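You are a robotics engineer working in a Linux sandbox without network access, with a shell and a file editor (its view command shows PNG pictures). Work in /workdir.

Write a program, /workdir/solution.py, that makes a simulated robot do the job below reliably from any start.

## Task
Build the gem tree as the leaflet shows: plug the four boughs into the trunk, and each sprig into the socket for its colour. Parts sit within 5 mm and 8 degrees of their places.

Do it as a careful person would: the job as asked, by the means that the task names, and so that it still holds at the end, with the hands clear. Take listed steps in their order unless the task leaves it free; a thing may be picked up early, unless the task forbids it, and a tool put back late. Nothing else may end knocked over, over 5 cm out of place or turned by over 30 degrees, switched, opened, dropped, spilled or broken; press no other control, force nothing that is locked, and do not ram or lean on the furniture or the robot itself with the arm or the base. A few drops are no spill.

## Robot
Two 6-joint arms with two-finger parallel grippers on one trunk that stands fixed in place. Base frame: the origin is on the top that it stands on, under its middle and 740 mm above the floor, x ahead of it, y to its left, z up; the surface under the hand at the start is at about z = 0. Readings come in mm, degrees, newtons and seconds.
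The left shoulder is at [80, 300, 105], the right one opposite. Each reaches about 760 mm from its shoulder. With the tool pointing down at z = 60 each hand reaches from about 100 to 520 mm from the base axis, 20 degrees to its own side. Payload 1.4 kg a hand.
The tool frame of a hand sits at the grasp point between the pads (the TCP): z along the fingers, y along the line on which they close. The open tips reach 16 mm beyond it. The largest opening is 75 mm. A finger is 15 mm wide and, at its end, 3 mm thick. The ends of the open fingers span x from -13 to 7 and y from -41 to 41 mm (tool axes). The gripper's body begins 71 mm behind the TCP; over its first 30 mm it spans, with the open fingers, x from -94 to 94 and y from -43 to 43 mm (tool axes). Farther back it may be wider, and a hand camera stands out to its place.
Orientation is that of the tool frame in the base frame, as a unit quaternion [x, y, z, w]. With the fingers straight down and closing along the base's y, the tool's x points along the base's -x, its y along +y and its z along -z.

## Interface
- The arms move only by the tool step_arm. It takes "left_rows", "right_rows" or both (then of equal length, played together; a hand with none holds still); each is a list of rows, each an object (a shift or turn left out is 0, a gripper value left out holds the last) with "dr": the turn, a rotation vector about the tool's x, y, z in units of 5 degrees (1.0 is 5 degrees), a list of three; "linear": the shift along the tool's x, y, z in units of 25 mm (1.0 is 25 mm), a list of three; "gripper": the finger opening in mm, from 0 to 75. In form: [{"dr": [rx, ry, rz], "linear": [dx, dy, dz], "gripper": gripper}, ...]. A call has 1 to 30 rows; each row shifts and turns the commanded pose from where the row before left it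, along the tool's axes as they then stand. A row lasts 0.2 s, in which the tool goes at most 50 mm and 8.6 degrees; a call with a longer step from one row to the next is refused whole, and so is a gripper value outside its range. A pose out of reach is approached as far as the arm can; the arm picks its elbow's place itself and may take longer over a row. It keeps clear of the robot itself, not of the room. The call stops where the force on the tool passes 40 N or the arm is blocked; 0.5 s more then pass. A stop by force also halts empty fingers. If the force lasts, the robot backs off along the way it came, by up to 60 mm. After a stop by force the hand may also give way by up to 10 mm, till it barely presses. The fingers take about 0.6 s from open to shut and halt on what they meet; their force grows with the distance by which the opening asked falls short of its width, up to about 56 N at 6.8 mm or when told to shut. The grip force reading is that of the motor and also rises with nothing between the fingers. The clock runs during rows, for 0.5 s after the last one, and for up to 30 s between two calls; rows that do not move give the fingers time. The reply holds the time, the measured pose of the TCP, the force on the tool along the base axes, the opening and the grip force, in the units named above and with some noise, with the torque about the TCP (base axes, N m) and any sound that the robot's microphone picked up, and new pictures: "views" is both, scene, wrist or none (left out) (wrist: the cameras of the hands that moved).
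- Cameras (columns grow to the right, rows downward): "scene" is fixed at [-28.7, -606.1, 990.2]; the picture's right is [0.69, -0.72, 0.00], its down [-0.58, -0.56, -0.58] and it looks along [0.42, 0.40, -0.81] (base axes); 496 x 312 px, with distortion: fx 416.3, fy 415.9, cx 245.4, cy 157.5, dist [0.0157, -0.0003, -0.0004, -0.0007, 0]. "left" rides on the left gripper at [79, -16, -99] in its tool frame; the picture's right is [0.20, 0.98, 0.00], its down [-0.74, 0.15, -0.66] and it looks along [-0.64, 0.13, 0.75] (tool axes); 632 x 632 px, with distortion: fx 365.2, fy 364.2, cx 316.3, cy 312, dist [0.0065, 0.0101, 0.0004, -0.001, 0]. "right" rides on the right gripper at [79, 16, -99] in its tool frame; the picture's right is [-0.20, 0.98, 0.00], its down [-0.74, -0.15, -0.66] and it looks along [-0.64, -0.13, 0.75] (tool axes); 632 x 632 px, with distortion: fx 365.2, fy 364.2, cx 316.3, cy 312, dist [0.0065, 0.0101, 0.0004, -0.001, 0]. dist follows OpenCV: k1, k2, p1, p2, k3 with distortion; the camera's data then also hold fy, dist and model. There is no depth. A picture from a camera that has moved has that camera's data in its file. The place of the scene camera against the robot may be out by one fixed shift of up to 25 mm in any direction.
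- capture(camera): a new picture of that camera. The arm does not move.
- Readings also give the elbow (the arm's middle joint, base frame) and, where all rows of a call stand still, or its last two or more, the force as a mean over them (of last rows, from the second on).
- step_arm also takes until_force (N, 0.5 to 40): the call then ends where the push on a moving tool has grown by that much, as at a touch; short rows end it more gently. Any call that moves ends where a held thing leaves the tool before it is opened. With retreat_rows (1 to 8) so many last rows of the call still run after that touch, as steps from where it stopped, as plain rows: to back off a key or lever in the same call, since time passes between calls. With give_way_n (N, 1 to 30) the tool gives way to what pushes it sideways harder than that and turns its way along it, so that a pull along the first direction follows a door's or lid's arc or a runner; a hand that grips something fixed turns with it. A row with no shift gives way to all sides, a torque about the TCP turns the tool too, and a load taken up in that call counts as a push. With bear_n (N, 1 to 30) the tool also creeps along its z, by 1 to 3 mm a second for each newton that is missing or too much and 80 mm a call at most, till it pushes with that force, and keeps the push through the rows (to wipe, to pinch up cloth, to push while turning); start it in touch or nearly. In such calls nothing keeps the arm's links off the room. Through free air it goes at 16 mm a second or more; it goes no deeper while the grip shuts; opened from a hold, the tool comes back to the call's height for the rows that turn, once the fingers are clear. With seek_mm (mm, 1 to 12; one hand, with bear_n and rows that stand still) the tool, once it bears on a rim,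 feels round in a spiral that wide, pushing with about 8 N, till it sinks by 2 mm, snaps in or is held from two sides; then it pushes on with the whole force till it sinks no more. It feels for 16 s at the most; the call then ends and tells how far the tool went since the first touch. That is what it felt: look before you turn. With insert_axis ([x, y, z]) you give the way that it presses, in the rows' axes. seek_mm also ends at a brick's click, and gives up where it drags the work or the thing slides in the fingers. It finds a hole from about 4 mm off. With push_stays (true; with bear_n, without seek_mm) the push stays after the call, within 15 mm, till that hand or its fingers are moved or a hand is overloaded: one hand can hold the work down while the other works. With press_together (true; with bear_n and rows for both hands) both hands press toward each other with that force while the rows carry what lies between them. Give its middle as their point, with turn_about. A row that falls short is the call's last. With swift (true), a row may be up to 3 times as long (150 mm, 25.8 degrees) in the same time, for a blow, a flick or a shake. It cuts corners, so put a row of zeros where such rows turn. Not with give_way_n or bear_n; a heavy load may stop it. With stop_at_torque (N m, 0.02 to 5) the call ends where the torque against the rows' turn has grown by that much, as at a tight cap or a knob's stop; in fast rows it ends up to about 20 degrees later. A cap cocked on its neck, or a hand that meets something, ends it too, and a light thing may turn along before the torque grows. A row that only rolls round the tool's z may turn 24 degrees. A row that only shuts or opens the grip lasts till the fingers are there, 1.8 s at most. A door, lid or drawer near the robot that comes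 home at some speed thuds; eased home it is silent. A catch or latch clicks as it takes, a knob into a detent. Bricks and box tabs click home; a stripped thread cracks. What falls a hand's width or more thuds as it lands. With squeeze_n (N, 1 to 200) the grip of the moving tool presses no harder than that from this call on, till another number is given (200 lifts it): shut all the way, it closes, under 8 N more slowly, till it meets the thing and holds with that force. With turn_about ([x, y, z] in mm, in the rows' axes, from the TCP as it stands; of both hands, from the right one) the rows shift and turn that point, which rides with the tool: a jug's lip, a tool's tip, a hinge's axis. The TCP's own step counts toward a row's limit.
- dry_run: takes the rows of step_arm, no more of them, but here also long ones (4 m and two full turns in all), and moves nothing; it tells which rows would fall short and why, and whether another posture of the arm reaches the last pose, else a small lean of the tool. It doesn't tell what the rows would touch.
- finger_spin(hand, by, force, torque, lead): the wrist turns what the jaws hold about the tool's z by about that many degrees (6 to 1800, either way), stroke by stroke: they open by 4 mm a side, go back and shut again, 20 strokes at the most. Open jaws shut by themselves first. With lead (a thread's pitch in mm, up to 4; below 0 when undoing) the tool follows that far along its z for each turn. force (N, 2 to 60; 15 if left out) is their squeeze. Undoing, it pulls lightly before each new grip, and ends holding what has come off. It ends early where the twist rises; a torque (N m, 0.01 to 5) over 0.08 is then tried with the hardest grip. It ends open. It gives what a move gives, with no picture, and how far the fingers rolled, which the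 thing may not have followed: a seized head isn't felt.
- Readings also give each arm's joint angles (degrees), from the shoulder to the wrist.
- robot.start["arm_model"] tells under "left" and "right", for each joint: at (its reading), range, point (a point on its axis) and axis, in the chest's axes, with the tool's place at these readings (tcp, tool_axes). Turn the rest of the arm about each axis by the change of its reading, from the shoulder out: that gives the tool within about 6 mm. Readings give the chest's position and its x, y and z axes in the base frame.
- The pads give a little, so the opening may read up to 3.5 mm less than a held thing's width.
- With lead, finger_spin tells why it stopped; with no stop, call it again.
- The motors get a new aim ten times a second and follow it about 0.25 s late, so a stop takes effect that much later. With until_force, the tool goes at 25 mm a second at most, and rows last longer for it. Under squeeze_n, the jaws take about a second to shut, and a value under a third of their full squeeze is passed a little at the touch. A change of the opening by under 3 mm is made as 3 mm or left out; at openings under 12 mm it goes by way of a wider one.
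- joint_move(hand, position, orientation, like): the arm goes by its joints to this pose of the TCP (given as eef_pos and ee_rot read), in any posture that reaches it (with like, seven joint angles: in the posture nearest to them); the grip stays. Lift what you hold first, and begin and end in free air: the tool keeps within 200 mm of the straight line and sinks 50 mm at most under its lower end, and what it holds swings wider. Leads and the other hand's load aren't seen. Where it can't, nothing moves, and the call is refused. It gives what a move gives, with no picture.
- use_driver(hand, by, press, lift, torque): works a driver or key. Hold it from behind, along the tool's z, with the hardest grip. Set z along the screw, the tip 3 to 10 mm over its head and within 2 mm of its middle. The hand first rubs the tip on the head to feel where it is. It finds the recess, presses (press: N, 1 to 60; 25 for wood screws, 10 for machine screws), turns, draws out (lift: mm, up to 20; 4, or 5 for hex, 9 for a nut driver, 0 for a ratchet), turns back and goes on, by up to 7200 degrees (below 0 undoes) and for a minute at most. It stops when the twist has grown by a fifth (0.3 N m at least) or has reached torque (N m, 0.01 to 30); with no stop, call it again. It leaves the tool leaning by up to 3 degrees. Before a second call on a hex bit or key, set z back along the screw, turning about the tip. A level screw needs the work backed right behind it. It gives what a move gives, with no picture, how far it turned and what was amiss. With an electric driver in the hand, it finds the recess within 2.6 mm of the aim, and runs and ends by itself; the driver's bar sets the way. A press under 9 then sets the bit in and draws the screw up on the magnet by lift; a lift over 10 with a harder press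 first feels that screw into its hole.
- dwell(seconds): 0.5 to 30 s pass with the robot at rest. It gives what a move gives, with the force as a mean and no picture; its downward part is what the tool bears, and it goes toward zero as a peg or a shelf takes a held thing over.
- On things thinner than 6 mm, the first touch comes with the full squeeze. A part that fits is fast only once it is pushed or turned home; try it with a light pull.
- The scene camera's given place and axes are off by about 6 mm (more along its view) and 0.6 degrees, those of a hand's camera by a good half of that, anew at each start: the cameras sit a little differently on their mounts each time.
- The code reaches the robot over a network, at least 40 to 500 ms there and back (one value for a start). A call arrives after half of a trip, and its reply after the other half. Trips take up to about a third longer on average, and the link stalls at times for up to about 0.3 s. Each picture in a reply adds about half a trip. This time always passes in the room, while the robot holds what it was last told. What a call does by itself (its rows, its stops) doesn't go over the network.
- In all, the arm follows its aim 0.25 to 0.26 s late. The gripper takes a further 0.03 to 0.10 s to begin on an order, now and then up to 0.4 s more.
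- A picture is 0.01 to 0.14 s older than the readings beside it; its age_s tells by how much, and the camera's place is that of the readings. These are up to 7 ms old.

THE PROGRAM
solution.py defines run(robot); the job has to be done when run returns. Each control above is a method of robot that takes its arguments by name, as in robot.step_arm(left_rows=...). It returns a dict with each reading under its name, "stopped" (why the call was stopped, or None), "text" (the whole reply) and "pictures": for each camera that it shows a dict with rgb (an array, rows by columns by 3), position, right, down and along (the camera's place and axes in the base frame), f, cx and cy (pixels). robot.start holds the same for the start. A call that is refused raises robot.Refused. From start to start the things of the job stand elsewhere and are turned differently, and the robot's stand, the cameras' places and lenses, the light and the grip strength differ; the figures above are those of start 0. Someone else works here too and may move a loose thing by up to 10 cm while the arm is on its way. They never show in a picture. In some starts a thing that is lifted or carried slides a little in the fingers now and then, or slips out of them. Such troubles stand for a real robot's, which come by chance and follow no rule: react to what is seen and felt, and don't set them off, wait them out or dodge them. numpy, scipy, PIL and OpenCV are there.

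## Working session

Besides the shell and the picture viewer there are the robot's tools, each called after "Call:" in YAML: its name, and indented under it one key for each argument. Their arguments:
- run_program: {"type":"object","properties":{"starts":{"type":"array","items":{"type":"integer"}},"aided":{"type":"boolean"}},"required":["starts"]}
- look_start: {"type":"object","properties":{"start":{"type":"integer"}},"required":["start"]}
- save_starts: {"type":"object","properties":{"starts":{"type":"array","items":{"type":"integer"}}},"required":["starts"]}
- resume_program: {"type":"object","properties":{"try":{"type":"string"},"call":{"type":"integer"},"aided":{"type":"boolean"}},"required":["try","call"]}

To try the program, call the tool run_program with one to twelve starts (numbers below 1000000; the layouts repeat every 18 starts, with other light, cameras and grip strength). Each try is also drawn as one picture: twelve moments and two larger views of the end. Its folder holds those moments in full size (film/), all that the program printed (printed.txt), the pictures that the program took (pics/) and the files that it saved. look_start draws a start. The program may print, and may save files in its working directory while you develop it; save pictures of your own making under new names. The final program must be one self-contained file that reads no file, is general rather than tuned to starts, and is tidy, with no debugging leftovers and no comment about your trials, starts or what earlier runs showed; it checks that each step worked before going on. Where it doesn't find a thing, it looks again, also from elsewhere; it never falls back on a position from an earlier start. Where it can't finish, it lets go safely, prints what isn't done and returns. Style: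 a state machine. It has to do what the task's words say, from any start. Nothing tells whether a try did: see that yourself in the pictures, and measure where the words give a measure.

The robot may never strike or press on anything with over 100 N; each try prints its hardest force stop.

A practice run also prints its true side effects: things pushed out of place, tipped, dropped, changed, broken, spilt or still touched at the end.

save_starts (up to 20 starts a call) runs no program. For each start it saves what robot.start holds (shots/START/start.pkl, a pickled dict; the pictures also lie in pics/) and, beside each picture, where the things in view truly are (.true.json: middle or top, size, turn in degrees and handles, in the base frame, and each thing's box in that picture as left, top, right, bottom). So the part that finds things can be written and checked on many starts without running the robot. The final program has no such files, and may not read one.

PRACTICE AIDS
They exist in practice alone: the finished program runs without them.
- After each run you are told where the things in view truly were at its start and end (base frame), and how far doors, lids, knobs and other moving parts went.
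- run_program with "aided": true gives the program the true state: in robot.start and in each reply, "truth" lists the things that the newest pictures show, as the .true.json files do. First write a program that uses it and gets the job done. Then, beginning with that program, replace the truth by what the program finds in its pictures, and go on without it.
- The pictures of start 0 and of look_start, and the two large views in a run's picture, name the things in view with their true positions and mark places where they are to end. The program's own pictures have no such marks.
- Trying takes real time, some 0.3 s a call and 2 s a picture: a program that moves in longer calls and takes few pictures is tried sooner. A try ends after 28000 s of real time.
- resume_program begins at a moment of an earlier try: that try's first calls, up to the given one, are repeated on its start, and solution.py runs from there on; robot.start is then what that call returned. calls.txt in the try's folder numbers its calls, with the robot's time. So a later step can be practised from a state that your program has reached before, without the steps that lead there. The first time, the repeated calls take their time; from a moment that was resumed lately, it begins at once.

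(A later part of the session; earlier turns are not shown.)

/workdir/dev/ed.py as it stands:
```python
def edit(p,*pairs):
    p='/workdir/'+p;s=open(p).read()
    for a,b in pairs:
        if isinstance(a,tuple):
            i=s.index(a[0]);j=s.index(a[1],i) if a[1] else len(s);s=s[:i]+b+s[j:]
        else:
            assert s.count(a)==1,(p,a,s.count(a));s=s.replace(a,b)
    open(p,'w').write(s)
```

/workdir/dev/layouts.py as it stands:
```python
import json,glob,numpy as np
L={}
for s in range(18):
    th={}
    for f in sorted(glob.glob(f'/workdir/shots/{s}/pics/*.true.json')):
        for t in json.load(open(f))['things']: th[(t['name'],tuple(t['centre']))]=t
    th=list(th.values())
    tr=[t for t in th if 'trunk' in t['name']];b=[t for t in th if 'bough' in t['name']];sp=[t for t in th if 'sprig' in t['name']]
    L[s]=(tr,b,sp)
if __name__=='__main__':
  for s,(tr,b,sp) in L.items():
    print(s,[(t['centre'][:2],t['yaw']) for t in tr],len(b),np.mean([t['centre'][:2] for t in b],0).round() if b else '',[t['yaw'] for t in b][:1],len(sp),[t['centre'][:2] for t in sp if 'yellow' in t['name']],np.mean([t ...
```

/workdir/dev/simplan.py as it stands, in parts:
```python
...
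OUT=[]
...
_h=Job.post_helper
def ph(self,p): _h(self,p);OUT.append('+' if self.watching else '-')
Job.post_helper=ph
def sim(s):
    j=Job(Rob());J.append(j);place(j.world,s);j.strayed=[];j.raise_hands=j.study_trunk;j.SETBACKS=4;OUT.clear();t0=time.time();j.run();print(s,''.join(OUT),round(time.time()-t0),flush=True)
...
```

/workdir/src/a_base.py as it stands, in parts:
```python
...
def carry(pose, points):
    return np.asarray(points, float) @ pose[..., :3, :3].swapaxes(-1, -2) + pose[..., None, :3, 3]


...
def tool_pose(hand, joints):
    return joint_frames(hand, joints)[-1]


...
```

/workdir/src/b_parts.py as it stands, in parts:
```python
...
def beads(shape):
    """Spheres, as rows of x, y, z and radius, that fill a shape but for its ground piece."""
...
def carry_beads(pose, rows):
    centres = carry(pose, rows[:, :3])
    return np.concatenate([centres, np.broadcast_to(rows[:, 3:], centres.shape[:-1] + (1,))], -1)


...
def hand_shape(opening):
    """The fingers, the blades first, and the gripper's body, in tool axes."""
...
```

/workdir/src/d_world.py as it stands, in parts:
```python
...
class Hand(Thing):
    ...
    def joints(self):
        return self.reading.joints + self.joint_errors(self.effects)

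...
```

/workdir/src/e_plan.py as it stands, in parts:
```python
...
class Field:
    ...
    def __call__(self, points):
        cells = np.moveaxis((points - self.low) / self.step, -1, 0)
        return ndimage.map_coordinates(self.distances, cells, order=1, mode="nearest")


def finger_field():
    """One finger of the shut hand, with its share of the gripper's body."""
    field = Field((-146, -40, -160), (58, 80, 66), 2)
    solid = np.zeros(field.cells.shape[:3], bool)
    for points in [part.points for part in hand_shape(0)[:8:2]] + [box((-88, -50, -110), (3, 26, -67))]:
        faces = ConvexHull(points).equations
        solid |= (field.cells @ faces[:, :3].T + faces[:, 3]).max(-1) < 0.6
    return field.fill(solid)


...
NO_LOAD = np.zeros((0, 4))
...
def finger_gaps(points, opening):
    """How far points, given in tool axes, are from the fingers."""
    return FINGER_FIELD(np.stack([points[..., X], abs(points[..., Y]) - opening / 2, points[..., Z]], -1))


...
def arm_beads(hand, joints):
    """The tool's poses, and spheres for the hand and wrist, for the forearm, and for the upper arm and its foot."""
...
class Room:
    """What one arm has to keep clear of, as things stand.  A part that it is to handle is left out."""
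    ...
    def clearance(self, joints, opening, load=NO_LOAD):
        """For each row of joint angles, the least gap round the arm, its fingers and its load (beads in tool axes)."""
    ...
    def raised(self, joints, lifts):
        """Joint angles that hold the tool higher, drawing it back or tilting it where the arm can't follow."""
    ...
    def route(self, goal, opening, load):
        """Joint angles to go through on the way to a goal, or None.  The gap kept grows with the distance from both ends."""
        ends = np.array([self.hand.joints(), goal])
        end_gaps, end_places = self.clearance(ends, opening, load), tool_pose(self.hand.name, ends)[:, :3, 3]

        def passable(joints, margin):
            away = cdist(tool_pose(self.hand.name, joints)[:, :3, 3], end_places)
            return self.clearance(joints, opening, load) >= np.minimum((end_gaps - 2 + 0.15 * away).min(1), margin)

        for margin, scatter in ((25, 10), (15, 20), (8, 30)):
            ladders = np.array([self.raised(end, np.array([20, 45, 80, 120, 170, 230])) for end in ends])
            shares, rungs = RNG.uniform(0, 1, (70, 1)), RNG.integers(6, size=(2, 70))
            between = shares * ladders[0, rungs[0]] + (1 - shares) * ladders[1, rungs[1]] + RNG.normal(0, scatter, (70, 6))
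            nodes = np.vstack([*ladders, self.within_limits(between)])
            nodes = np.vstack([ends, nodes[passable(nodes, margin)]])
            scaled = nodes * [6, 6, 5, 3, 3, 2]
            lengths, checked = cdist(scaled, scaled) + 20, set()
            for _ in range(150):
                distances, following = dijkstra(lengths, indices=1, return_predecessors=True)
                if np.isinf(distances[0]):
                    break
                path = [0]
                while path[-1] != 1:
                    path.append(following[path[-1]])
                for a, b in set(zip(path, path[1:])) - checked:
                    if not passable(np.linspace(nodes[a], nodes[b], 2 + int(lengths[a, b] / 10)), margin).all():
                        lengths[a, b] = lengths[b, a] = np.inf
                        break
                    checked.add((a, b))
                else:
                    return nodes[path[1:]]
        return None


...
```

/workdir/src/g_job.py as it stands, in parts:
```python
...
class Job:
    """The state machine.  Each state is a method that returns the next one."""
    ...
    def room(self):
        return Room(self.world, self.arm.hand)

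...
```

```bash
cd /workdir/dev; sed -i 's/^PL=\[\]$/PL=[];import lib;lib.plan_picks=plan_picks/' simplan.py
export OMP_NUM_THREADS=1 OPENBLAS_NUM_THREADS=1; (timeout 570 python3 simplan.py 0 1 2 3 4 5 6 7 8 > /tmp/a.txt 2>&1 &  timeout 570 python3 simplan.py 9 10 11 12 13 14 15 16 17 > /tmp/b.txt 2>&1; wait); cat /tmp/a.txt /tmp/b.txt | grep -v "is built" | cut -c1-200
```

```text
push_home: the long bough didn't go home
push_home: the long bough didn't go home
push_home: the long bough didn't go home
push_home: the long bough didn't go home
Not done: long bough, long bough, short bough, short bough, green sprig, green sprig, green sprig, green sprig, purple sprig, purple sprig, orange sprig, orange sprig, orange sprig, orange sprig, red 
0  r11--+ 3
push_home: the long bough didn't go home
push_home: the long bough didn't go home
push_home: the long bough didn't go home
push_home: the long bough didn't go home
Not done: long bough, long bough, short bough, short bough, green sprig, green sprig, green sprig, green sprig, purple sprig, purple sprig, orange sprig, orange sprig, orange sprig, orange sprig, red 
1  r7-+ 4
push_home: the long bough didn't go home
push_home: the long bough didn't go home
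push_home: the long bough didn't go home
push_home: the long bough didn't go home
Not done: long bough, long bough, short bough, short bough, green sprig, green sprig, green sprig, green sprig, purple sprig, purple sprig, orange sprig, orange sprig, orange sprig, orange sprig, red 
2  r12+ 3
push_home: the long bough didn't go home
push_home: the long bough didn't go home
push_home: the long bough didn't go home
push_home: the long bough didn't go home
Not done: long bough, long bough, short bough, short bough, green sprig, green sprig, green sprig, green sprig, purple sprig, purple sprig, orange sprig, orange sprig, orange sprig, orange sprig, red 
3  r18T+ 3
push_home: the long bough didn't go home
push_home: the long bough didn't go home
push_home: the long bough didn't go home
push_home: the long bough didn't go home
Not done: long bough, long bough, short bough, short bough, green sprig, green sprig, green sprig, green sprig, purple sprig, purple sprig, orange sprig, orange sprig, orange sprig, orange sprig, red 
4  r20T+ 3
push_home: the long bough didn't go home
push_home: the long bough didn't go home
push_home: the long bough didn't go home
push_home: the long bough didn't go home
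Not done: long bough, long bough, short bough, short bough, green sprig, green sprig, green sprig, green sprig, purple sprig, purple sprig, orange sprig, orange sprig, orange sprig, orange sprig, red 
5  r7--- 2
push_home: the long bough didn't go home
push_home: the long bough didn't go home
push_home: the long bough didn't go home
push_home: the long bough didn't go home
Not done: long bough, long bough, short bough, short bough, green sprig, green sprig, green sprig, green sprig, purple sprig, purple sprig, orange sprig, orange sprig, orange sprig, orange sprig, red 
6  r10+ 2
push_home: the long bough didn't go home
push_home: the long bough didn't go home
push_home: the long bough didn't go home
push_home: the long bough didn't go home
Not done: long bough, long bough, short bough, short bough, green sprig, green sprig, green sprig, green sprig, purple sprig, purple sprig, orange sprig, orange sprig, orange sprig, orange sprig, red 
7  r8--- 3
push_home: the long bough didn't go home
push_home: the long bough didn't go home
push_home: the long bough didn't go home
push_home: the long bough didn't go home
Not done: long bough, long bough, short bough, short bough, green sprig, green sprig, green sprig, green sprig, purple sprig, purple sprig, orange sprig, orange sprig, orange sprig, orange sprig, red 
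8  r18T---- 3
push_home: the long bough didn't go home
push_home: the long bough didn't go home
push_home: the long bough didn't go home
push_home: the long bough didn't go home
Not done: long bough, long bough, short bough, short bough, green sprig, green sprig, green sprig, green sprig, purple sprig, purple sprig, orange sprig, orange sprig, orange sprig, orange sprig, red 
9  r7--+ 3
push_home: the long bough didn't go home
push_home: the long bough didn't go home
push_home: the long bough didn't go home
push_home: the long bough didn't go home
Not done: long bough, long bough, short bough, short bough, green sprig, green sprig, green sprig, green sprig, purple sprig, purple sprig, orange sprig, orange sprig, orange sprig, orange sprig, red 
10  r7---- 2
push_home: the long bough didn't go home
push_home: the long bough didn't go home
push_home: the long bough didn't go home
push_home: the long bough didn't go home
Not done: long bough, long bough, short bough, short bough, green sprig, green sprig, green sprig, green sprig, purple sprig, purple sprig, orange sprig, orange sprig, orange sprig, orange sprig, red 
11  r12-+ 2
push_home: the long bough didn't go home
push_home: the long bough didn't go home
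push_home: the long bough didn't go home
push_home: the long bough didn't go home
Not done: long bough, long bough, short bough, short bough, green sprig, green sprig, green sprig, green sprig, purple sprig, purple sprig, orange sprig, orange sprig, orange sprig, orange sprig, red 
12  r19T+ 3
push_home: the long bough didn't go home
push_home: the long bough didn't go home
push_home: the long bough didn't go home
push_home: the long bough didn't go home
Not done: long bough, long bough, short bough, short bough, green sprig, green sprig, green sprig, green sprig, purple sprig, purple sprig, orange sprig, orange sprig, orange sprig, orange sprig, red 
13  r11---- 3
push_home: the long bough didn't go home
push_home: the long bough didn't go home
push_home: the long bough didn't go home
push_home: the long bough didn't go home
Not done: long bough, long bough, short bough, short bough, green sprig, green sprig, green sprig, green sprig, purple sprig, purple sprig, orange sprig, orange sprig, orange sprig, orange sprig, red 
14  r11-+ 3
push_home: the long bough didn't go home
push_home: the long bough didn't go home
push_home: the long bough didn't go home
push_home: the long bough didn't go home
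Not done: long bough, long bough, short bough, short bough, green sprig, green sprig, green sprig, green sprig, purple sprig, purple sprig, orange sprig, orange sprig, orange sprig, orange sprig, red 
15  r7---- 3
push_home: the long bough didn't go home
push_home: the long bough didn't go home
push_home: the long bough didn't go home
push_home: the long bough didn't go home
Not done: long bough, long bough, short bough, short bough, green sprig, green sprig, green sprig, green sprig, purple sprig, purple sprig, orange sprig, orange sprig, orange sprig, orange sprig, red 
16  r6--- 3
push_home: the long bough didn't go home
push_home: the long bough didn't go home
push_home: the long bough didn't go home
push_home: the long bough didn't go home
Not done: long bough, long bough, short bough, short bough, green sprig, green sprig, green sprig, green sprig, purple sprig, purple sprig, orange sprig, orange sprig, orange sprig, orange sprig, red 
17  r6--- 3
```

```bash
cd /workdir/dev; python3 - <<'E'
from ed import edit
edit('dev/simplan.py',("def sim(s)","""_g=Job.goal;Job.goal=lambda s,h:_g(s,max(h,0))
_pl=plan_look;LC=[0]
def pl(*a): r=_pl(*a);LC[0]=r[0];return r
lib.plan_look=pl;lib.print=lambda *a:OUT.append(' {'+a[0][:60]+'}') if 'built' not in a[0] else 0
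def sim(s)"""),("'+' if self.watching else '-'","f'({LC[0]:.0f})'"))
E
cat > simall.sh <<'E'
cd /workdir/dev; export OMP_NUM_THREADS=1 OPENBLAS_NUM_THREADS=1; (timeout 570 python3 simplan.py 0 1 2 3 4 5 6 7 8 > /tmp/a.txt 2>&1 &  timeout 570 python3 simplan.py 9 10 11 12 13 14 15 16 17 > /tmp/b.txt 2>&1; wait); cat /tmp/a.txt /tmp/b.txt | cut -c1-330
E
sh simall.sh
```

```text
0  r11 r6 r5(5) r2 r2 r2 r2 r2 r7 r6 r2 r2 r2 r2 r5 r4 r1 35
1  r7(5) r6 r5(inf) r2 r2 r2 r2 r2 r5 r3 r2 r1 r1 r1 r7 r5(7) r1 36
2  r12 r6 r6(5) r2 r5 r5 r2 r2 l6 r6 r4 r4 l1 l2 r9 l3 l2 37
3  r18T r4 r5(4) r2 r3 r3 r2 r2 l6 r6 r4 r3 r2 r1 r9 l3 l2 35
4  r20T r6T r5 r2 r5 r5 r2 r2 l6 l8 l4 l3 l2 l2 r10 l3 l2 33
5  r7 r6(7) r6 r3 r2 r2 r2 r2 r6 r3 r2 r2 r2 r2 r4 r3 r1 30
6  r10 r5(inf) r3 r3 r3 r2 r2 r2 r6 r3 r2 r2 r1 r1 r7 r4 r1 27
7  r8 r6 r6(4) r2 l4 l3 l2 l2 l6 r4 l3 l3 l2 l1 l11 l3 l1 35
8  r18T(inf) r6 r4 r3 r4 l2 l5 l2 r10 l3 l2 l2 l1 l1 l8 r5 {reach: no free way for the right arm} r3(3) r1 40
9  r7(inf) r6 r4(6) r2 l2 r2 r2 r2 r7 r6 r3 r3 r2 r2 r8 r3 r1 36
10  r7(inf) r4 r3 r3 r3 r2 r2 r2 r7 r2 r2 r2 r2 r1 r7 r3 r1 28
11  r12 r4 r4 r3 r2 r2 r2 r2 r6 r3 r2 r3 r1 r2 r5 r3 r1 27
12  r19T r3 r5 r2 l3 l4 l3 l2 l7 l6 l2 l3 l1 l1 l12 l3 l1 34
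13  r11(inf) r6 r4 r2 l2 r3 r2 r2 r7 l4 l5 l3 l2 l2 l10 l7 l2 41
14  r11(inf) r6 r4 r3 r3 r2 r2 r2 r6(6) l4 r4 r2 r1 r2 r4 r4 r1 36
15  r7(inf) r6 r5(6) r2 r3 r2 r2 r2 l5 r16 r2 r2 r2 r2 r5 r5 r1 36
16  r6 r6 r4 r2 r4 r3 r2 r2 r7 r3 r3 r3 r3 r2 r3 r3 r1 37
17  r6 r6 r4 r3 r2 {reach: no free way for the right arm} r2(inf) r2 r2 r2 r4 r4 r4 r4 {bring: no free way for the right arm} {bring: no free way for the right arm} {bring: no free way for the right arm} {Not done: orange sprig, orange sprig, orange sprig, red spri} 36
```

```bash
cd /workdir/dev; cat > t.py <<'E'
from simplan import *
import simplan
_ro=Room.route
def ro(self,goal,opening,load):
    r=_ro(self,goal,opening,load)
    if r is None:
        e=np.array([self.hand.joints(),goal]);print('FAIL',e.round(),self.clearance(e,opening,load),tool_pose(self.hand.name,e)[:,:3,3].round())
        for q in e:
            l=self.raised(q,np.array([5,10,20,45,80,120,170]));print('  ladder',self.clearance(l,opening,load).round(),tool_pose(self.hand.name,l)[:,2,3].round())
            t,body,fore,upper=arm_beads(self.hand,q[None]);D=cdist(body[0,:,:3],upper[0,:,:3])-body[0,:,3:]-upper[0,:,3];print('  own',D.min().round(),np.unravel_index(D.argmin(),D.shape))
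        print('  line',self.clearance(np.linspace(*e,15),opening,load).round())
    return r
Room.route=ro
_pl2=lib.plan_look
def pl2(room,points,opening,distance,earlier):
    r=_pl2(room,points,opening,distance,earlier)
    if np.isinf(r[0]): print('LOOK inf',room.hand.name,points.mean(0))
    return r
lib.plan_look=pl2
for s in sys.argv[1:]: sim(int(s))
E
OMP_NUM_THREADS=1 python3 t.py 17 8 17 13
```

```text
LOOK inf left [ 347.  -204.   135.2]
FAIL [[ 80.   6. 108.  68.  72. -96.]
 [ 32. -12.  73.  86.  92.   4.]] [ 5.83 18.81] [[  98.  -11.   79.]
 [ 269. -173.  310.]]
  ladder [ 8.  8.  6.  6. -3.  5.  9.] [ 84.  89.  99. 124. 159. 202. 269.]
  own 172.0 (np.int64(1), np.int64(2))
  ladder [38. 38. 44. 57. 57. 39. 39.] [317. 324. 340. 384. 483. 310. 310.]
  own 89.0 (np.int64(5), np.int64(5))
  line [ 6.  5.  9. 20. 34. 36. 39. 26. 12.  6. 16. 19. 19. 19. 19.]
FAIL [[ 80.   6. 108.  68.  72. -96.]
 [ 32. -12.  73.  86.  92.   4.]] [ 5.83 18.81] [[  98.  -11.   79.]
 [ 269. -173.  310.]]
  ladder [ 8.  8.  6.  6. -3.  5.  9.] [ 84.  89.  99. 124. 159. 202. 269.]
  own 172.0 (np.int64(1), np.int64(2))
  ladder [38. 38. 44. 57. 57. 39. 39.] [317. 324. 340. 384. 483. 310. 310.]
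  own 89.0 (np.int64(5), np.int64(5))
  line [ 6.  5.  9. 20. 34. 36. 39. 26. 12.  6. 16. 19. 19. 19. 19.]
FAIL [[ 80.   6. 108.  68.  72. -96.]
 [ 32. -12.  73.  86.  92.   4.]] [ 5.83 18.81] [[  98.  -11.   79.]
 [ 269. -173.  310.]]
  ladder [ 8.  8.  6.  6. -3.  5.  9.] [ 84.  89.  99. 124. 159. 202. 269.]
  own 172.0 (np.int64(1), np.int64(2))
  ladder [38. 38. 44. 57. 57. 39. 39.] [317. 324. 340. 384. 483. 310. 310.]
  own 89.0 (np.int64(5), np.int64(5))
  line [ 6.  5.  9. 20. 34. 36. 39. 26. 12.  6. 16. 19. 19. 19. 19.]
FAIL [[ 80.   6. 108.  68.  72. -96.]
 [ 32. -12.  73.  86.  92.   4.]] [ 5.83 18.81] [[  98.  -11.   79.]
 [ 269. -173.  310.]]
  ladder [ 8.  8.  6.  6. -3.  5.  9.] [ 84.  89.  99. 124. 159. 202. 269.]
  own 172.0 (np.int64(1), np.int64(2))
  ladder [38. 38. 44. 57. 57. 39. 39.] [317. 324. 340. 384. 483. 310. 310.]
  own 89.0 (np.int64(5), np.int64(5))
  line [ 6.  5.  9. 20. 34. 36. 39. 26. 12.  6. 16. 19. 19. 19. 19.]
17  r6 r6 r4 r3 r2 r2 r2 r2 r4 r4 r4 r4 {bring: no free way for the right arm} {bring: no free way for the right arm} {bring: no free way for the right arm} {bring: no free way for the right arm} {Not done: orange sprig, orange sprig, orange sprig, red spri} 33
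LOOK inf left [334.15  -9.29 100.5 ]
FAIL [[ 78.  32.  89.   8. 108.  14.]
 [ -6.   2.  80.  83.  35. -68.]] [ 5.83 33.28] [[ 211.  238.   77.]
 [ 371. -221.  262.]]
  ladder [ 6.  6.  7.  9. 12. 27. 32.] [ 82.  87.  97. 122. 157. 197. 247.]
  own 237.0 (np.int64(11), np.int64(6))
  ladder [37. 37. 38. 53. 90. 90. 37.] [267. 272. 283. 315. 370. 435. 262.]
  own 168.0 (np.int64(5), np.int64(3))
  line [  6.  -4.   8.  -8. -16. -16. -15.  -9.  -7. -21.   3.  19.  39.  36.  33.]
FAIL [[ 78.  32.  89.   8. 108.  14.]
 [ -6.   2.  80.  83.  35. -68.]] [ 5.83 33.28] [[ 211.  238.   77.]
 [ 371. -221.  262.]]
  ladder [ 6.  6.  7.  9. 12. 27. 32.] [ 82.  87.  97. 122. 157. 197. 247.]
  own 237.0 (np.int64(11), np.int64(6))
  ladder [37. 37. 38. 53. 90. 90. 37.] [267. 272. 283. 315. 370. 435. 262.]
  own 168.0 (np.int64(5), np.int64(3))
  line [  6.  -4.   8.  -8. -16. -16. -15.  -9.  -7. -21.   3.  19.  39.  36.  33.]
FAIL [[ 78.  32.  89.   8. 108.  14.]
 [ -6.   2.  80.  83.  35. -68.]] [ 5.83 33.28] [[ 211.  238.   77.]
 [ 371. -221.  262.]]
  ladder [ 6.  6.  7.  9. 12. 27. 32.] [ 82.  87.  97. 122. 157. 197. 247.]
  own 237.0 (np.int64(11), np.int64(6))
  ladder [37. 37. 38. 53. 90. 90. 37.] [267. 272. 283. 315. 370. 435. 262.]
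  own 168.0 (np.int64(5), np.int64(3))
  line [  6.  -4.   8.  -8. -16. -16. -15.  -9.  -7. -21.   3.  19.  39.  36.  33.]
FAIL [[ 78.  32.  89.   8. 108.  14.]
 [ -6.   2.  80.  83.  35. -68.]] [ 5.83 33.28] [[ 211.  238.   77.]
 [ 371. -221.  262.]]
  ladder [ 6.  6.  7.  9. 12. 27. 32.] [ 82.  87.  97. 122. 157. 197. 247.]
  own 237.0 (np.int64(11), np.int64(6))
  ladder [37. 37. 38. 53. 90. 90. 37.] [267. 272. 283. 315. 370. 435. 262.]
  own 168.0 (np.int64(5), np.int64(3))
  line [  6.  -4.   8.  -8. -16. -16. -15.  -9.  -7. -21.   3.  19.  39.  36.  33.]
8  r18T(inf) r6 r4 r3 r4 l2 l5 l2 r10 {bring: no free way for the right arm} {bring: no free way for the right arm} {bring: no free way for the right arm} {bring: no free way for the right arm} {Not done: purple sprig, purple sprig, orange sprig, orange s} 22
FAIL [[ 62.   4. 114.  49. 130.  71.]
 [ 24.   4.  74.  65. 100.  13.]] [ 5.84 27.42] [[ 276.  -55.   76.]
 [ 410. -164.  261.]]
  ladder [11. 11. 14. 23. 19. 33. 37.] [ 81.  86.  96. 121. 156. 196. 249.]
  own 193.0 (np.int64(13), np.int64(3))
  ladder [32. 37. 42. 49. 38. 27. 27.] [266. 271. 281. 306. 366. 261. 261.]
  own 163.0 (np.int64(5), np.int64(4))
  line [  6.   6.   1.  -6. -10. -13. -18. -18. -15.  -8. -14.  -7.  11.  18.  27.]
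FAIL [[ 24.   4.  73.  65. 100.  13.]
 [ 78.   5. 101.  76.  72. -99.]] [-10.91  11.93] [[ 410. -164.  263.]
 [ 112.  -14.  109.]]
  ladder [30. 35. 40. 47. 49. 26. 26.] [268. 273. 283. 308. 359. 263. 263.]
  own 162.0 (np.int64(5), np.int64(5))
  ladder [11. 10. 10. 10.  9.  6. 21.] [114. 119. 129. 154. 192. 241. 324.]
  own 168.0 (np.int64(1), np.int64(3))
  line [-11.  -6.   3.   9.  18.   8.   7.   8.  29.  33.  33.  33.   9.   6.  12.]
FAIL [[ 24.   4.  73.  65. 100.  13.]
 [ 78.   5. 101.  76.  72. -99.]] [-10.91  11.93] [[ 410. -164.  263.]
 [ 112.  -14.  109.]]
  ladder [30. 35. 40. 47. 49. 26. 26.] [268. 273. 283. 308. 359. 263. 263.]
  own 162.0 (np.int64(5), np.int64(5))
  ladder [11. 10. 10. 10.  9.  6. 21.] [114. 119. 129. 154. 192. 241. 324.]
  own 168.0 (np.int64(1), np.int64(3))
  line [-11.  -6.   3.   9.  18.   8.   7.   8.  29.  33.  33.  33.   9.   6.  12.]
FAIL [[ 80.   6. 108.  68.  72. -96.]
 [ 32. -12.  73.  86.  92.   4.]] [ 5.83 18.81] [[  98.  -11.   79.]
 [ 269. -173.  310.]]
  ladder [ 8.  8.  6.  6. -3.  5.  9.] [ 84.  89.  99. 124. 159. 202. 269.]
  own 172.0 (np.int64(1), np.int64(2))
  ladder [38. 38. 44. 57. 57. 39. 39.] [317. 324. 340. 384. 483. 310. 310.]
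  own 89.0 (np.int64(5), np.int64(5))
  line [ 6.  5.  9. 20. 34. 36. 39. 26. 12.  6. 16. 19. 19. 19. 19.]
17  r6 r6 r4 r3 r2 r2 r2 r2 r4 r4 r4 {bring: no free way for the right arm}(5) r4 {reach: no free way for the right arm} r4 {reach: no free way for the right arm} r4 {bring: no free way for the right arm} {Not done: orange sprig, orange sprig, orange sprig, red spri} 36
LOOK inf left [350.  -90.  135.2]
LOOK inf left [350.  -90.  135.2]
LOOK inf left [342.89 -68.13 100.5 ]
13  r11(inf) r6 r4 r2 l2 r3 r2 r2 r7 l3 l5 l3 l2 l2 l10 l7 l2 37
```

```bash
cd /workdir/dev; cat > t.py <<'E'
from simplan import *
def parts(self,joints,opening,load=NO_LOAD):
    tools, body, fore, upper = arm_beads(self.hand, joints)
    corners = np.vstack([part.points[4 * (k > 1):] for k, part in enumerate(hand_shape(opening)[:8])])
    small = carry_beads(tools, np.vstack([load, np.pad(corners, ((0, 0), (0, 1)))]))
    head = np.concatenate([body, small], 1)
    own = norm(head[:, :, None, :3] - upper[:, None, :, :3], axis=-1) - head[:, :, None, 3] - upper[:, None, :, 3]
    sp = np.concatenate([fore, head], 1);c=sp[...,:3]
    tb=(cdist(c.reshape(-1, 3), self.beads[:, :3]) - self.beads[:, 3]).min(1).reshape(len(joints),-1)-sp[...,3]
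    near = self.beads[cdist(self.beads[:, :3], tools[:, :3, 3]).min(1) - self.beads[:, 3] < 170]
    tf=finger_gaps(carry(inv(tools), near[:, :3]), opening) - near[:, 3]
    return np.c_[(c[...,2]-sp[...,3]).min(1),(self.world.clutter(c)-sp[...,3]).min(1),tb.min(1),3*own.min((1,2)),tf.min(1,initial=99),near[tf.argmin(1),3]]
_cl=Room.clearance;LAST=[0]
def cl(self,*a):LAST[0]=a;return _cl(self,*a)
Room.clearance=cl
_pl2=lib.plan_look
def pl2(room,points,opening,distance,earlier):
    r=_pl2(room,points,opening,distance,earlier)
    if np.isinf(r[0]): P=parts(room,*LAST[0]);print('LOOK inf',room.hand.name,points.mean(0),len(P),(P<35).mean(0),'\n',P[:8].round());sys.exit()
    return r
lib.plan_look=pl2
for s in sys.argv[1:]: sim(int(s))
E
OMP_NUM_THREADS=1 python3 t.py 13
```

```text
LOOK inf left [350.  -90.  135.2] 144 [0.   0.   0.12 0.   1.   0.  ] 
 [[240. 219. 121. 452.  19.  85.]
 [169. 122.  39. 684.   2.  85.]
 [234. 286.   5. 572. -17.  85.]
 [260. 290.  27. 528.  10.  85.]
 [193. 110. 149. 345.  19.  85.]
 [164. 126.  42. 672.  -6.  85.]
 [176.  99. 111. 493.   7.  45.]
 [238. 227.  99. 471.  14.  85.]]
```

```bash
cd /workdir/dev; python3 - <<'E'
from ed import edit
edit('src/e_plan.py',
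(('        cells = np.moveaxis((points - self.low)','\n\n\ndef finger_field'),'''        inside = np.clip(points, self.low, self.cells[-1, -1, -1])
        distances = ndimage.map_coordinates(self.distances, np.moveaxis((inside - self.low) / self.step, -1, 0), order=1)
        return np.hypot(distances, norm(points - inside, axis=-1))'''),
('''        def passable(joints, margin):''','''        def passable(joints):'''),
('np.minimum((end_gaps - 2 + 0.15 * away).min(1), margin)','np.minimum((end_gaps - 2 + margin / 150 * away).min(1), margin)'),
('((25, 10), (15, 20), (8, 30))','((25, 10), (15, 20), (10, 30), (6, 15))'),
('passable(nodes, margin)','passable(nodes)'),
('/ 10)), margin).all()','/ 10))).all()'),
('def passable(joints):','def passable(joints, margin):'),('passable(nodes)','passable(nodes, margin)'),('/ 10))).all()','/ 10)), margin).all()'))
E
sh simall.sh
```

```text
0  r11 r6 r5(5) r2 r2 r2 r2 r2 r6 r6 r2 r2 r2 r2 r5 r3 r1 36
1  r7(3) r6 r5(4) r2 r2 r2 r2 r2 r5 r3 r2 r1 r1 r1 r7 r4(5) r1 39
2  r12 r6 r6(5) r2 r5 r5 r2 r2 l6 r6 r4 r4 l1 l2 r9 l3 l2 43
3  r18T r4 r5(3) r2 r3 r3 r2 r2 l6 r6 r4 r3 r1 r1 r9 l3 l2 41
4  r20T r6T r5 r2 r5 r5 r2 r2 l6 l8 l4 l3 l2 l2 r10 l3 l2 39
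5  r7 r6(6) r6 r3 r2 r2 r2 r2 r6 r3 r2 r2 r1 r2 r3 r3 r1 35
6  r10 r5(6) r3 r3 r2 r2 r2 r2 r6 r2 r2 r2 r1 r1 r7 r3 r1 31
7  r8 r6 r6(3) r2 l4 l3 l2 l2 l6 r3 l3 l3 l2 l1 l11 l3 l1 43
8  r18T(12) r6 r4 r3 l3 l4 l4 l2 r7 l3 l2 l2 l1 l1 l8 r5 r1 45
9  r7(4) r6 r4(4) r2 l2 r2 r2 r2 r7 r6 r3 r3 r2 r2 r8 r3 r1 40
10  r7(5) r4 r3 r3 r2 r2 r2 r2 l5 r3 r2 r1 r1 r1 r7 r3 r1 29
11  r12 r4 r4 r2 r2 r2 r2 r2 r6 r3 r2 r3 r1 r2 r3 r3 r1 29
12  r19T r3 r5 r2 l3 l4 l2 l2 l7 l6 l2 l3 l1 l1 l12 l3 l1 37
13  r11(4) r6 r4 r2 l2 r3 r2 r2 r6 l3 l5 l3 l2 l1 l10 l7 l2 46
14  r11(3) r6 r4 r3 r2 r2 r2 r2 l4 r5(6) r2 r2 r2 r2 r4 r3 r1 39
15  r7(4) r6 r5(4) r2 r2 r2 r2 r2 r6 r5 r2 r2 r2 r1 r5 r5 r1 43
16  r6 r6 r4 r2 r3 r2 r2 r2 r7 r3 r3 r3 r2 r2 r3 r3 r1 45
17  r6 r6 r4 r3 r2 r2 r2 r1 r5 r3 r4 r2 r2 r2 r7 r3 r1 43
```

```bash
cd /workdir && cat build.sh && wc -l src/* && cat src/g_job.py
```

```text
#!/bin/sh
# build.sh [dev files...]
cd /workdir; cat src/[a-z]_*.py "$@" > solution.py; python3 -m py_compile solution.py && wc -l solution.py
  145 src/a_base.py
  143 src/b_parts.py
  161 src/c_see.py
  453 src/d_world.py
  305 src/e_plan.py
  139 src/f_arm.py
  434 src/g_job.py
 1780 total


# ---------------------------------------------------------------- the job

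class Seat:
    """A socket or cup, and the sort of part that the leaflet shows in it."""

    def __init__(self, holder, place, sort):
        self.holder, self.place, self.sort = holder, place, sort
        self.part, self.failures = None, 0

    def pose(self):
        return self.holder.pose() @ self.place

    def offset(self, part):
        return inv(self.pose()) @ part.pose()


def leaflet_steps(world):
    """The seats of each step of the leaflet, in its order."""
    steps = [[Seat(world.trunk, turn(Z, side) @ shift(*top) @ turn(Z, heading), kind) for side in (0, 180)]
             for kind, top, heading in zip(("long", "short"), TRUNK_SOCKETS, (0, 90))]
    for kind, beside, at_tip in (("long", GREEN, PURPLE), ("short", ORANGE, RED)):
        boughs, cups = [bough for bough in world.boughs if bough.kind == kind], shift(*bough_cups(kind).T)
        steps.append([Seat(bough, cup, beside) for bough in boughs for cup in cups[:2]])
        steps.append([Seat(bough, cups[2], at_tip) for bough in boughs])
    return steps + [[Seat(world.trunk, shift(*TRUNK_TOP), YELLOW)]]


def tilt(pose):
    return angle_between(pose[:3, Z], np.eye(3)[Z])


def heading(pose):
    return np.degrees(np.arctan2(pose[Y, X] - pose[X, Y], pose[X, X] + pose[Y, Y]))


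def difference(a, b):
    """How far two poses are apart, a degree counting as a millimetre."""
    return norm(to_vector(inv(a) @ b))


class Job:
    """The state machine.  Each state is a method that returns the next one."""

    SWEEPS = [{"right": (-35, 0, 35, 70), "left": (70, 35, 0)}, {"right": (90, 52, 18, -18, -60), "left": (18, 52, 90)}]
    LOOKOUT = np.array([0.0, -27, 99, 80, 90, 0])
    PARKED = np.array([-45.0, -38, 92, 79, 90, 0])
    SEAT_TRIES = 10
    SETBACKS = 60

    def __init__(self, robot):
        self.world = World()
        self.arms = [Arm(robot, hand) for hand in self.world.hands.values()]
        self.arm, self.helper = self.arms
        self.steps = leaflet_steps(self.world)
        self.seats = sum(self.steps, [])
        self.part = self.seat = self.grip = self.way = None
        self.watching = False
        self.parked, self.strayed, self.setbacks = set(), list(self.world.bases), 0

    def run(self):
        state = self.raise_hands
        while state:
            try:
                state = state()
            except Setback as setback:
                print(f"{state.__name__}: {setback}")
                self.setbacks += 1
                state = self.recover if self.setbacks < self.SETBACKS else None
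        self.report()

    def report(self):
        left = [GEMS.get(seat.sort, seat.sort) + (" sprig" if seat.sort in GEMS else " bough")
                for seat in self.seats if not seat.part]
        print("Not done: " + ", ".join(left) if left else "The gem tree is built.")

    # -------- moving

    def holding(self):
        return self.part is not None and self.part.parent is self.arm.hand

    def hold(self):
        """The tool's pose in the frame of the part that it holds."""
        return inv(self.part.pose()) @ self.arm.hand.pose()

    def load(self, arm):
        return carry_beads(inv(self.hold()), self.part.beads) if arm is self.arm and self.holding() else NO_LOAD

    def room(self):
        return Room(self.world, self.arm.hand)

    def travel(self, arm, goal):
        corners = Room(self.world, arm.hand).route(goal, max(arm.opening, arm.grip), self.load(arm))
        if corners is None:
            raise Setback(f"no free way for the {arm.name} arm")
        self.parked.discard(arm)
        arm.follow(corners)

    def rise(self, height):
        self.arm.slide(shift(z=height) @ self.arm.hand.pose(), 7, touching=True)

    def park(self, arm):
        self.watching = False
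        if arm not in self.parked:
            self.travel(arm, self.PARKED)
            self.parked.add(arm)

    def use(self, hand):
        """Makes a hand the working one and gets the other out of its way."""
        if hand is not self.arm.hand:
            self.arm, self.helper = self.helper, self.arm
        self.park(self.helper)

    # -------- looking

    def look(self, arm, doubts=None):
        seen = self.world.observe(arm.picture(), doubts)
        self.strayed += [base for base in self.world.bases if base in seen.missing]
        if self.strayed:
            raise Setback(f"the {self.strayed[0].name} isn't where it was")
        self.world.learn_colours(seen.gems)
        return seen

    def look_at(self, points, distance, earlier, doubts=None):
        """Looks at some points with the hand that can do so best, and notes from where."""
        offers = [plan_look(Room(self.world, arm.hand), points, arm.opening, distance, earlier) + (arm.hand,)
                  for arm in self.arms]
        cost, joints, hand = min(offers, key=lambda offer: offer[0] + (offer[2] is not self.arm.hand))
        if np.isinf(cost):
            raise Setback("no place to look from")
        self.use(hand)
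        self.travel(self.arm, joints)
        earlier.append(hand.camera.pose()[:3, 3])
        return self.look(self.arm, doubts)

    def slide_doubt(self):
        """How far the held part may slide: mostly down, and round the grip."""
        return {self.part: ([1.5, 1.5, 6, 6, 6, 4], shift(*self.arm.hand.pose()[:3, 3]))}

    def watch_load(self):
        """Looks at the held part and its seat, with both hands if the other one is watching."""
        arm, part = self.arm, self.part
        part.loosen([0.15, 0.15, 0.6, 0.4, 0.4, 0.3], shift(*arm.hand.pose()[:3, 3]))
        seen = self.look(arm, self.slide_doubt())
        if part in seen.missing or abs(arm.opening - self.way.width) > 5:
            raise Setback(f"the {part.name} isn't in the fingers as it was")
        return self.look(self.helper, self.slide_doubt()) if self.watching else seen

    def post_helper(self, poses):
        """Has the free hand watch the seat from the side, clear of the working hand in these poses."""
        arm, helper = self.arm, self.helper
        room = Room(self.world, helper.hand)
        for pose in poses:
            room.reserve(arm.hand, arm.hand.joints_for(pose), self.load(arm))
        eye = (poses[-1] @ CAMERA[arm.name])[:3, 3]
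        cost, joints = plan_look(room, carry(self.seat.pose(), MOUTH), helper.opening, 200, [eye])
        if cost < 14:
            self.travel(helper, joints)
            self.watching = True
            self.look(helper, self.slide_doubt())

    # -------- the held part against its seat

    def peg_end(self):
        return np.array([0, 0, self.part.shape[0].points[:, Z].min()])

    def tip(self):
        """The end of the peg in the seat's frame."""
        return carry(self.seat.offset(self.part), [self.peg_end()])[0]

    def tip_doubt(self):
        """How unsure the peg's place over the seat is."""
        moves = self.part.point_moves(self.peg_end(), self.seat.holder)[:2]
        return np.sqrt(np.trace(moves @ self.world.belief.cov @ moves.T))

    def goal(self, height):
        """The tool's pose that has the part this high over its seat."""
        spin = heading(self.seat.offset(self.part)) if self.part.kind == "sprig" else 0
        return self.seat.pose() @ shift(z=height) @ turn(Z, spin) @ self.hold()

    def doubt_distance(self, sigma):
        """Allows for the held part being nearer to the hand's camera, or farther."""
        along_ray = np.eye(4)
        along_ray[:3, :3] = np.linalg.svd([(self.part.pose() - self.arm.hand.camera.pose())[:3, 3]])[2].T
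        self.part.loosen([sigma, 0, 0, 0, 0, 0], along_ray)

    def note_touch(self):
        """The peg stands at the mouth.  Its height tells what one camera can't: how far away it is."""
        height = self.tip()[Z]
        self.doubt_distance(2 * abs(height - np.clip(height, -2, 0)))
        self.world.belief.measure(self.part.point_moves(self.peg_end(), self.seat.holder)[Z], -0.7 - height, 1)

    # -------- states

    def raise_hands(self):
        for arm in self.arms:
            start = arm.hand.pose()
            rising = [shift(z=lift) @ start @ turn(Y, -lean) for lift, lean in ((25, 3), (75, 15), (120, 26))]
            arm.follow([*arm.hand.joints_for(np.array(rising)), self.LOOKOUT])
        return self.survey

    def survey(self):
        """Pans the cameras over the table till the trunk and both boards are found."""
        world, views = self.world, []
        if world.clutter:
            for arm in self.helper, self.arm:
                self.travel(arm, self.LOOKOUT)
        for base in self.strayed:
            base.parent = None
        for sweep in self.SWEEPS:
            for arm in self.arms:
                for pan in sweep[arm.name]:
                    arm.follow([self.LOOKOUT + [pan, 0, 0, 0, 0, 0]])
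                    views.append(arm.picture())
                arm.follow([self.LOOKOUT])
            for base in 2 * world.bases:
                if not base.known():
                    world.find_base(base, views)
            if all(base.known() for base in world.bases):
                break
        for view in views:
            world.learn_colours(world.observe(view).gems)
        world.clutter = map_clutter(world, views)
        for arm in self.arms:
            arm.take(arm.reply)
        self.strayed, self.watching = [], False
        if not all(base.known() for base in world.bases):
            return None
        return self.bring if self.holding() else self.study_trunk

    def study_trunk(self):
        earlier = []
        for _ in range(2):
            self.look_at(np.array([seat.pose()[:3, 3] for seat in self.seats if seat.holder is self.world.trunk]), 210, earlier)
        return self.choose

    def choose(self):
        """Takes the first step that is open, shares out its parts, and begins with the hardest of them."""
        world, placed = self.world, [seat.part for seat in self.seats]
        for step in self.steps:
            seats = [seat for seat in step if not seat.part and seat.failures < self.SEAT_TRIES
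                     and (seat.holder is world.trunk or seat.holder in placed)]
            parts = [part for part in world.things if part.sort == step[0].sort and part.known() and part not in placed]
            if seats and parts:
                break
        else:
            return self.finish
        if self.watching:
            self.park(self.helper)
        costs, plans = np.full((len(seats), len(parts)), 1e3), {}
        for arm in self.arms:
            for plan in plan_picks(world, arm.hand, parts, seats):
                pair, cost = (seats.index(plan.seat), parts.index(plan.part)), plan.cost + 1.5 * (arm is self.helper)
                if cost < costs[pair]:
                    costs[pair], plans[pair] = cost, plan
        pairs = [pair for pair in zip(*linear_sum_assignment(costs)) if pair in plans]
        if not pairs:
            self.seat = seats[0]
            raise Setback(f"no way to plug in a {parts[0].name}")
        plan = plans[max(pairs, key=costs.__getitem__)]
        self.part, self.seat, self.grip, self.way = plan.part, plan.seat, plan.grip, HANDLING[plan.part.kind]
        self.use(plan.hand)
        return self.reach

    def reach(self):
        """Hovers over the part and makes sure of it."""
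        arm, part, planned = self.arm, self.part, self.part.pose()
        arm.grip = self.way.approach
        self.travel(arm, self.room().overlook(planned @ self.grip, 55, arm.grip, NO_LOAD, carry(planned, MOUTH[2:])))
        self.look(arm)
        if difference(planned, part.pose()) > 15 or part.sort != self.seat.sort:
            return self.choose
        return self.grasp

    def grasp(self):
        arm, part, way, hovered = self.arm, self.part, self.way, self.part.pose()
        arm.slide(shift(z=way.peg + STAND_OFF) @ hovered @ self.grip)
        arm.slide(shift(z=4) @ hovered @ self.grip, 8)
        self.look(arm)
        if difference(hovered, part.pose()) > 8 or norm(arm.miss(part.pose() @ self.grip)) > 12:
            raise Setback(f"the fingers aren't at the {part.name}")
        arm.settle(part.pose() @ self.grip)
        arm.set_grip(0, LIGHT_SQUEEZE)
        if abs(arm.opening - way.width) > 5:
            raise Setback(f"the fingers didn't take the {part.name}")
        return self.lift

    def lift(self):
        """Draws the part out with a light grip, makes sure that its holder stayed down, and grips it firmly."""
        arm, part, way = self.arm, self.part, self.way
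        holder, hole, taken, start = part.parent, part.anchor, arm.hand.pose(), part.pose()
        part.attach(arm.hand)
        part.loosen([0.6, 0.6, 0.6, 1.5, 1.5, 1.5], taken)
        part.plugged = False
        arm.weight, arm.weight_at = way.weight, carry(inv(self.hold()), [part.middle()])[0]
        clear = shift(z=way.peg + STAND_OFF) @ taken
        arm.slide(clear, 6, touching=True)
        seen = self.world.observe(arm.picture(), self.slide_doubt())
        if seen.due([holder]) > 10 and seen.share([holder]) < 0.4 and arm.miss(clear)[Z] > 3:
            arm.weight = 0
            arm.slide(taken, 6, touching=True)
            part.put(holder, hole, self.world.IN_HOLE[part.kind])
            part.plugged = True
            raise Setback(f"the {part.name} jams in the {holder.name}")
        short = way.peg + STAND_OFF - (part.pose() - start)[Z, 3]
        if short > 3:
            self.rise(short + 3)
        arm.set_grip(0, way.firm)
        part.loosen([0.3, 0.3, 0.3, 1, 1, 1], arm.hand.pose())
        return self.bring

    def placing(self):
        """The best pose of the tool, as it holds the part, with the part in its seat."""
        hand = self.arm.hand
        poses, costs = place_costs(self.room(), self.part, self.seat.pose(), self.hold()[None])
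        costs = costs[0] + np.nan_to_num(norm(hand.joints_for(poses[0]) - hand.joints(), axis=1)) / 150
        if np.isinf(costs.min()):
            raise Setback(f"the {self.part.name} can't be plugged in as it is held")
        return poses[0, costs.argmin()]

    def bring(self):
        """Carries the part high over the tree and makes sure that the tree is where it was."""
        arm, seat, tree = self.arm, self.seat, self.world.family(self.world.trunk)
        self.park(self.helper)
        seated, before = self.placing(), seat.pose()
        top = max(carry_beads(thing.pose(), thing.beads)[:, 2:].sum(1).max() for thing in tree)
        lift = max(top + 15 - before[Z, 3], 30) + self.way.peg
        self.travel(arm, self.room().overlook(seated, lift, arm.opening, self.load(arm), carry(before, MOUTH)))
        if self.watch_load().due(tree) < 30:
            self.post_helper(shift(z=[60, 30, 0]) @ seated)
        return self.hover if difference(before, seat.pose()) < 12 else self.bring

    def hover(self):
        """Comes down to a little above the seat; gets the other hand to watch if one camera isn't enough."""
        arm, seated, before = self.arm, self.placing(), self.seat.pose()
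        self.travel(arm, self.room().raised(arm.hand.joints_for(shift(z=self.way.peg + STAND_OFF) @ seated), 15))
        self.watch_load()
        if difference(before, self.seat.pose()) > 12:
            return self.bring
        if not self.watching and (self.tip_doubt() > 1.2 or self.seat.failures):
            self.post_helper(shift(z=[20, 0]) @ seated)
        return self.align

    def align(self):
        """Brings the peg's tip just over the mouth, by sight."""
        arm, over = self.arm, self.way.peg + 3.5
        for attempt in range(6):
            tip = carry(inv(self.hold()), [self.peg_end()])[0]
            arm.settle(self.goal(over), tip, 0.9)
            self.watch_load()
            apart = difference(arm.hand.pose(), self.goal(over))
            if apart > 15:
                return self.hover
            if norm(self.tip()[:2]) < 1 + 0.15 * attempt and apart < 3.5:
                return self.enter
        raise Setback(f"the {self.part.name} can't be lined up")

    def enter(self):
        """Lowers the peg into the mouth, and feels round if it catches there."""
        arm, inside = self.arm, self.way.peg - 8
        arm.slide(self.goal(inside), 4, touching=True)
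        if arm.miss(self.goal(inside))[Z] > -3.5:
            return self.push_home
        self.watch_load()
        height = self.tip()[Z]
        if norm(self.tip()[:2]) < 3.5:
            arm.stir(carry(inv(self.hold()), [self.peg_end()])[0])
            arm.slide(self.goal(inside - 2), 4, touching=True)
            if self.tip()[Z] < height - 2.5:
                return self.push_home
        self.note_touch()
        raise Setback(f"the {self.part.name} stands on the rim")

    def push_home(self):
        arm, part = self.arm, self.part
        arm.slide(self.goal(3), 5, touching=True)
        for beyond in (3, 6):
            if arm.miss(self.goal(-beyond))[Z] < -14:
                break
            arm.slide(self.goal(-beyond), 5, touching=True)
            part.loosen([0.4, 0.4, 1, 1, 1, 1])
            self.watch_load()
            if norm(self.seat.offset(part)[:3, 3]) < 2.2:
                return self.release
        self.doubt_distance(4)
        raise Setback(f"the {part.name} didn't go home")

    def release(self):
        arm, part, seat = self.arm, self.part, self.seat
        seated = arm.hand.pose()
        arm.set_grip(self.way.release)
        self.world.plug(part, seat.holder, seat.place)
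        seat.part, arm.weight = part, 0
        arm.slide(shift(z=self.way.peg + STAND_OFF) @ seated, 8, touching=True)
        arm.follow([self.room().raised(arm.hand.joints(), 25)])
        seen = self.look(arm, {part: ([1, 1, 6, 4, 4, 4], None)})
        if part in seen.missing or seat.offset(part)[Z, 3] > 3.5:
            seat.part = None
            raise Setback(f"the {part.name} isn't seated")
        return self.choose

    def recover(self):
        """Backs off after a setback and sees where to go on."""
        arm = self.arm
        if self.seat and not self.strayed:
            self.seat.failures += 1
        if self.holding():
            arm.set_grip(0, self.way.firm)
            if abs(arm.opening - self.way.width) > 5:
                self.part.parent, arm.weight = None, 0
        if self.holding():
            tip = self.tip()
            if tip[Z] < STAND_OFF and norm(tip[:2]) < 15:
                self.rise(STAND_OFF + 2 - tip[Z])
        elif self.part:
            arm.set_grip(self.way.release)
            if self.room().clearance(arm.hand.joints()[None], arm.opening)[0] < 10:
                self.rise(self.way.peg + STAND_OFF)
        if self.strayed:
            return self.survey
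        if not self.holding():
            return self.choose
        if self.seat.failures >= self.SEAT_TRIES:
            return None
        return self.hover if norm(self.tip()) < 40 else self.bring

    def finish(self):
        for arm in self.arm, self.helper:
            self.park(arm)


def run(robot):
    Job(robot).run()
```

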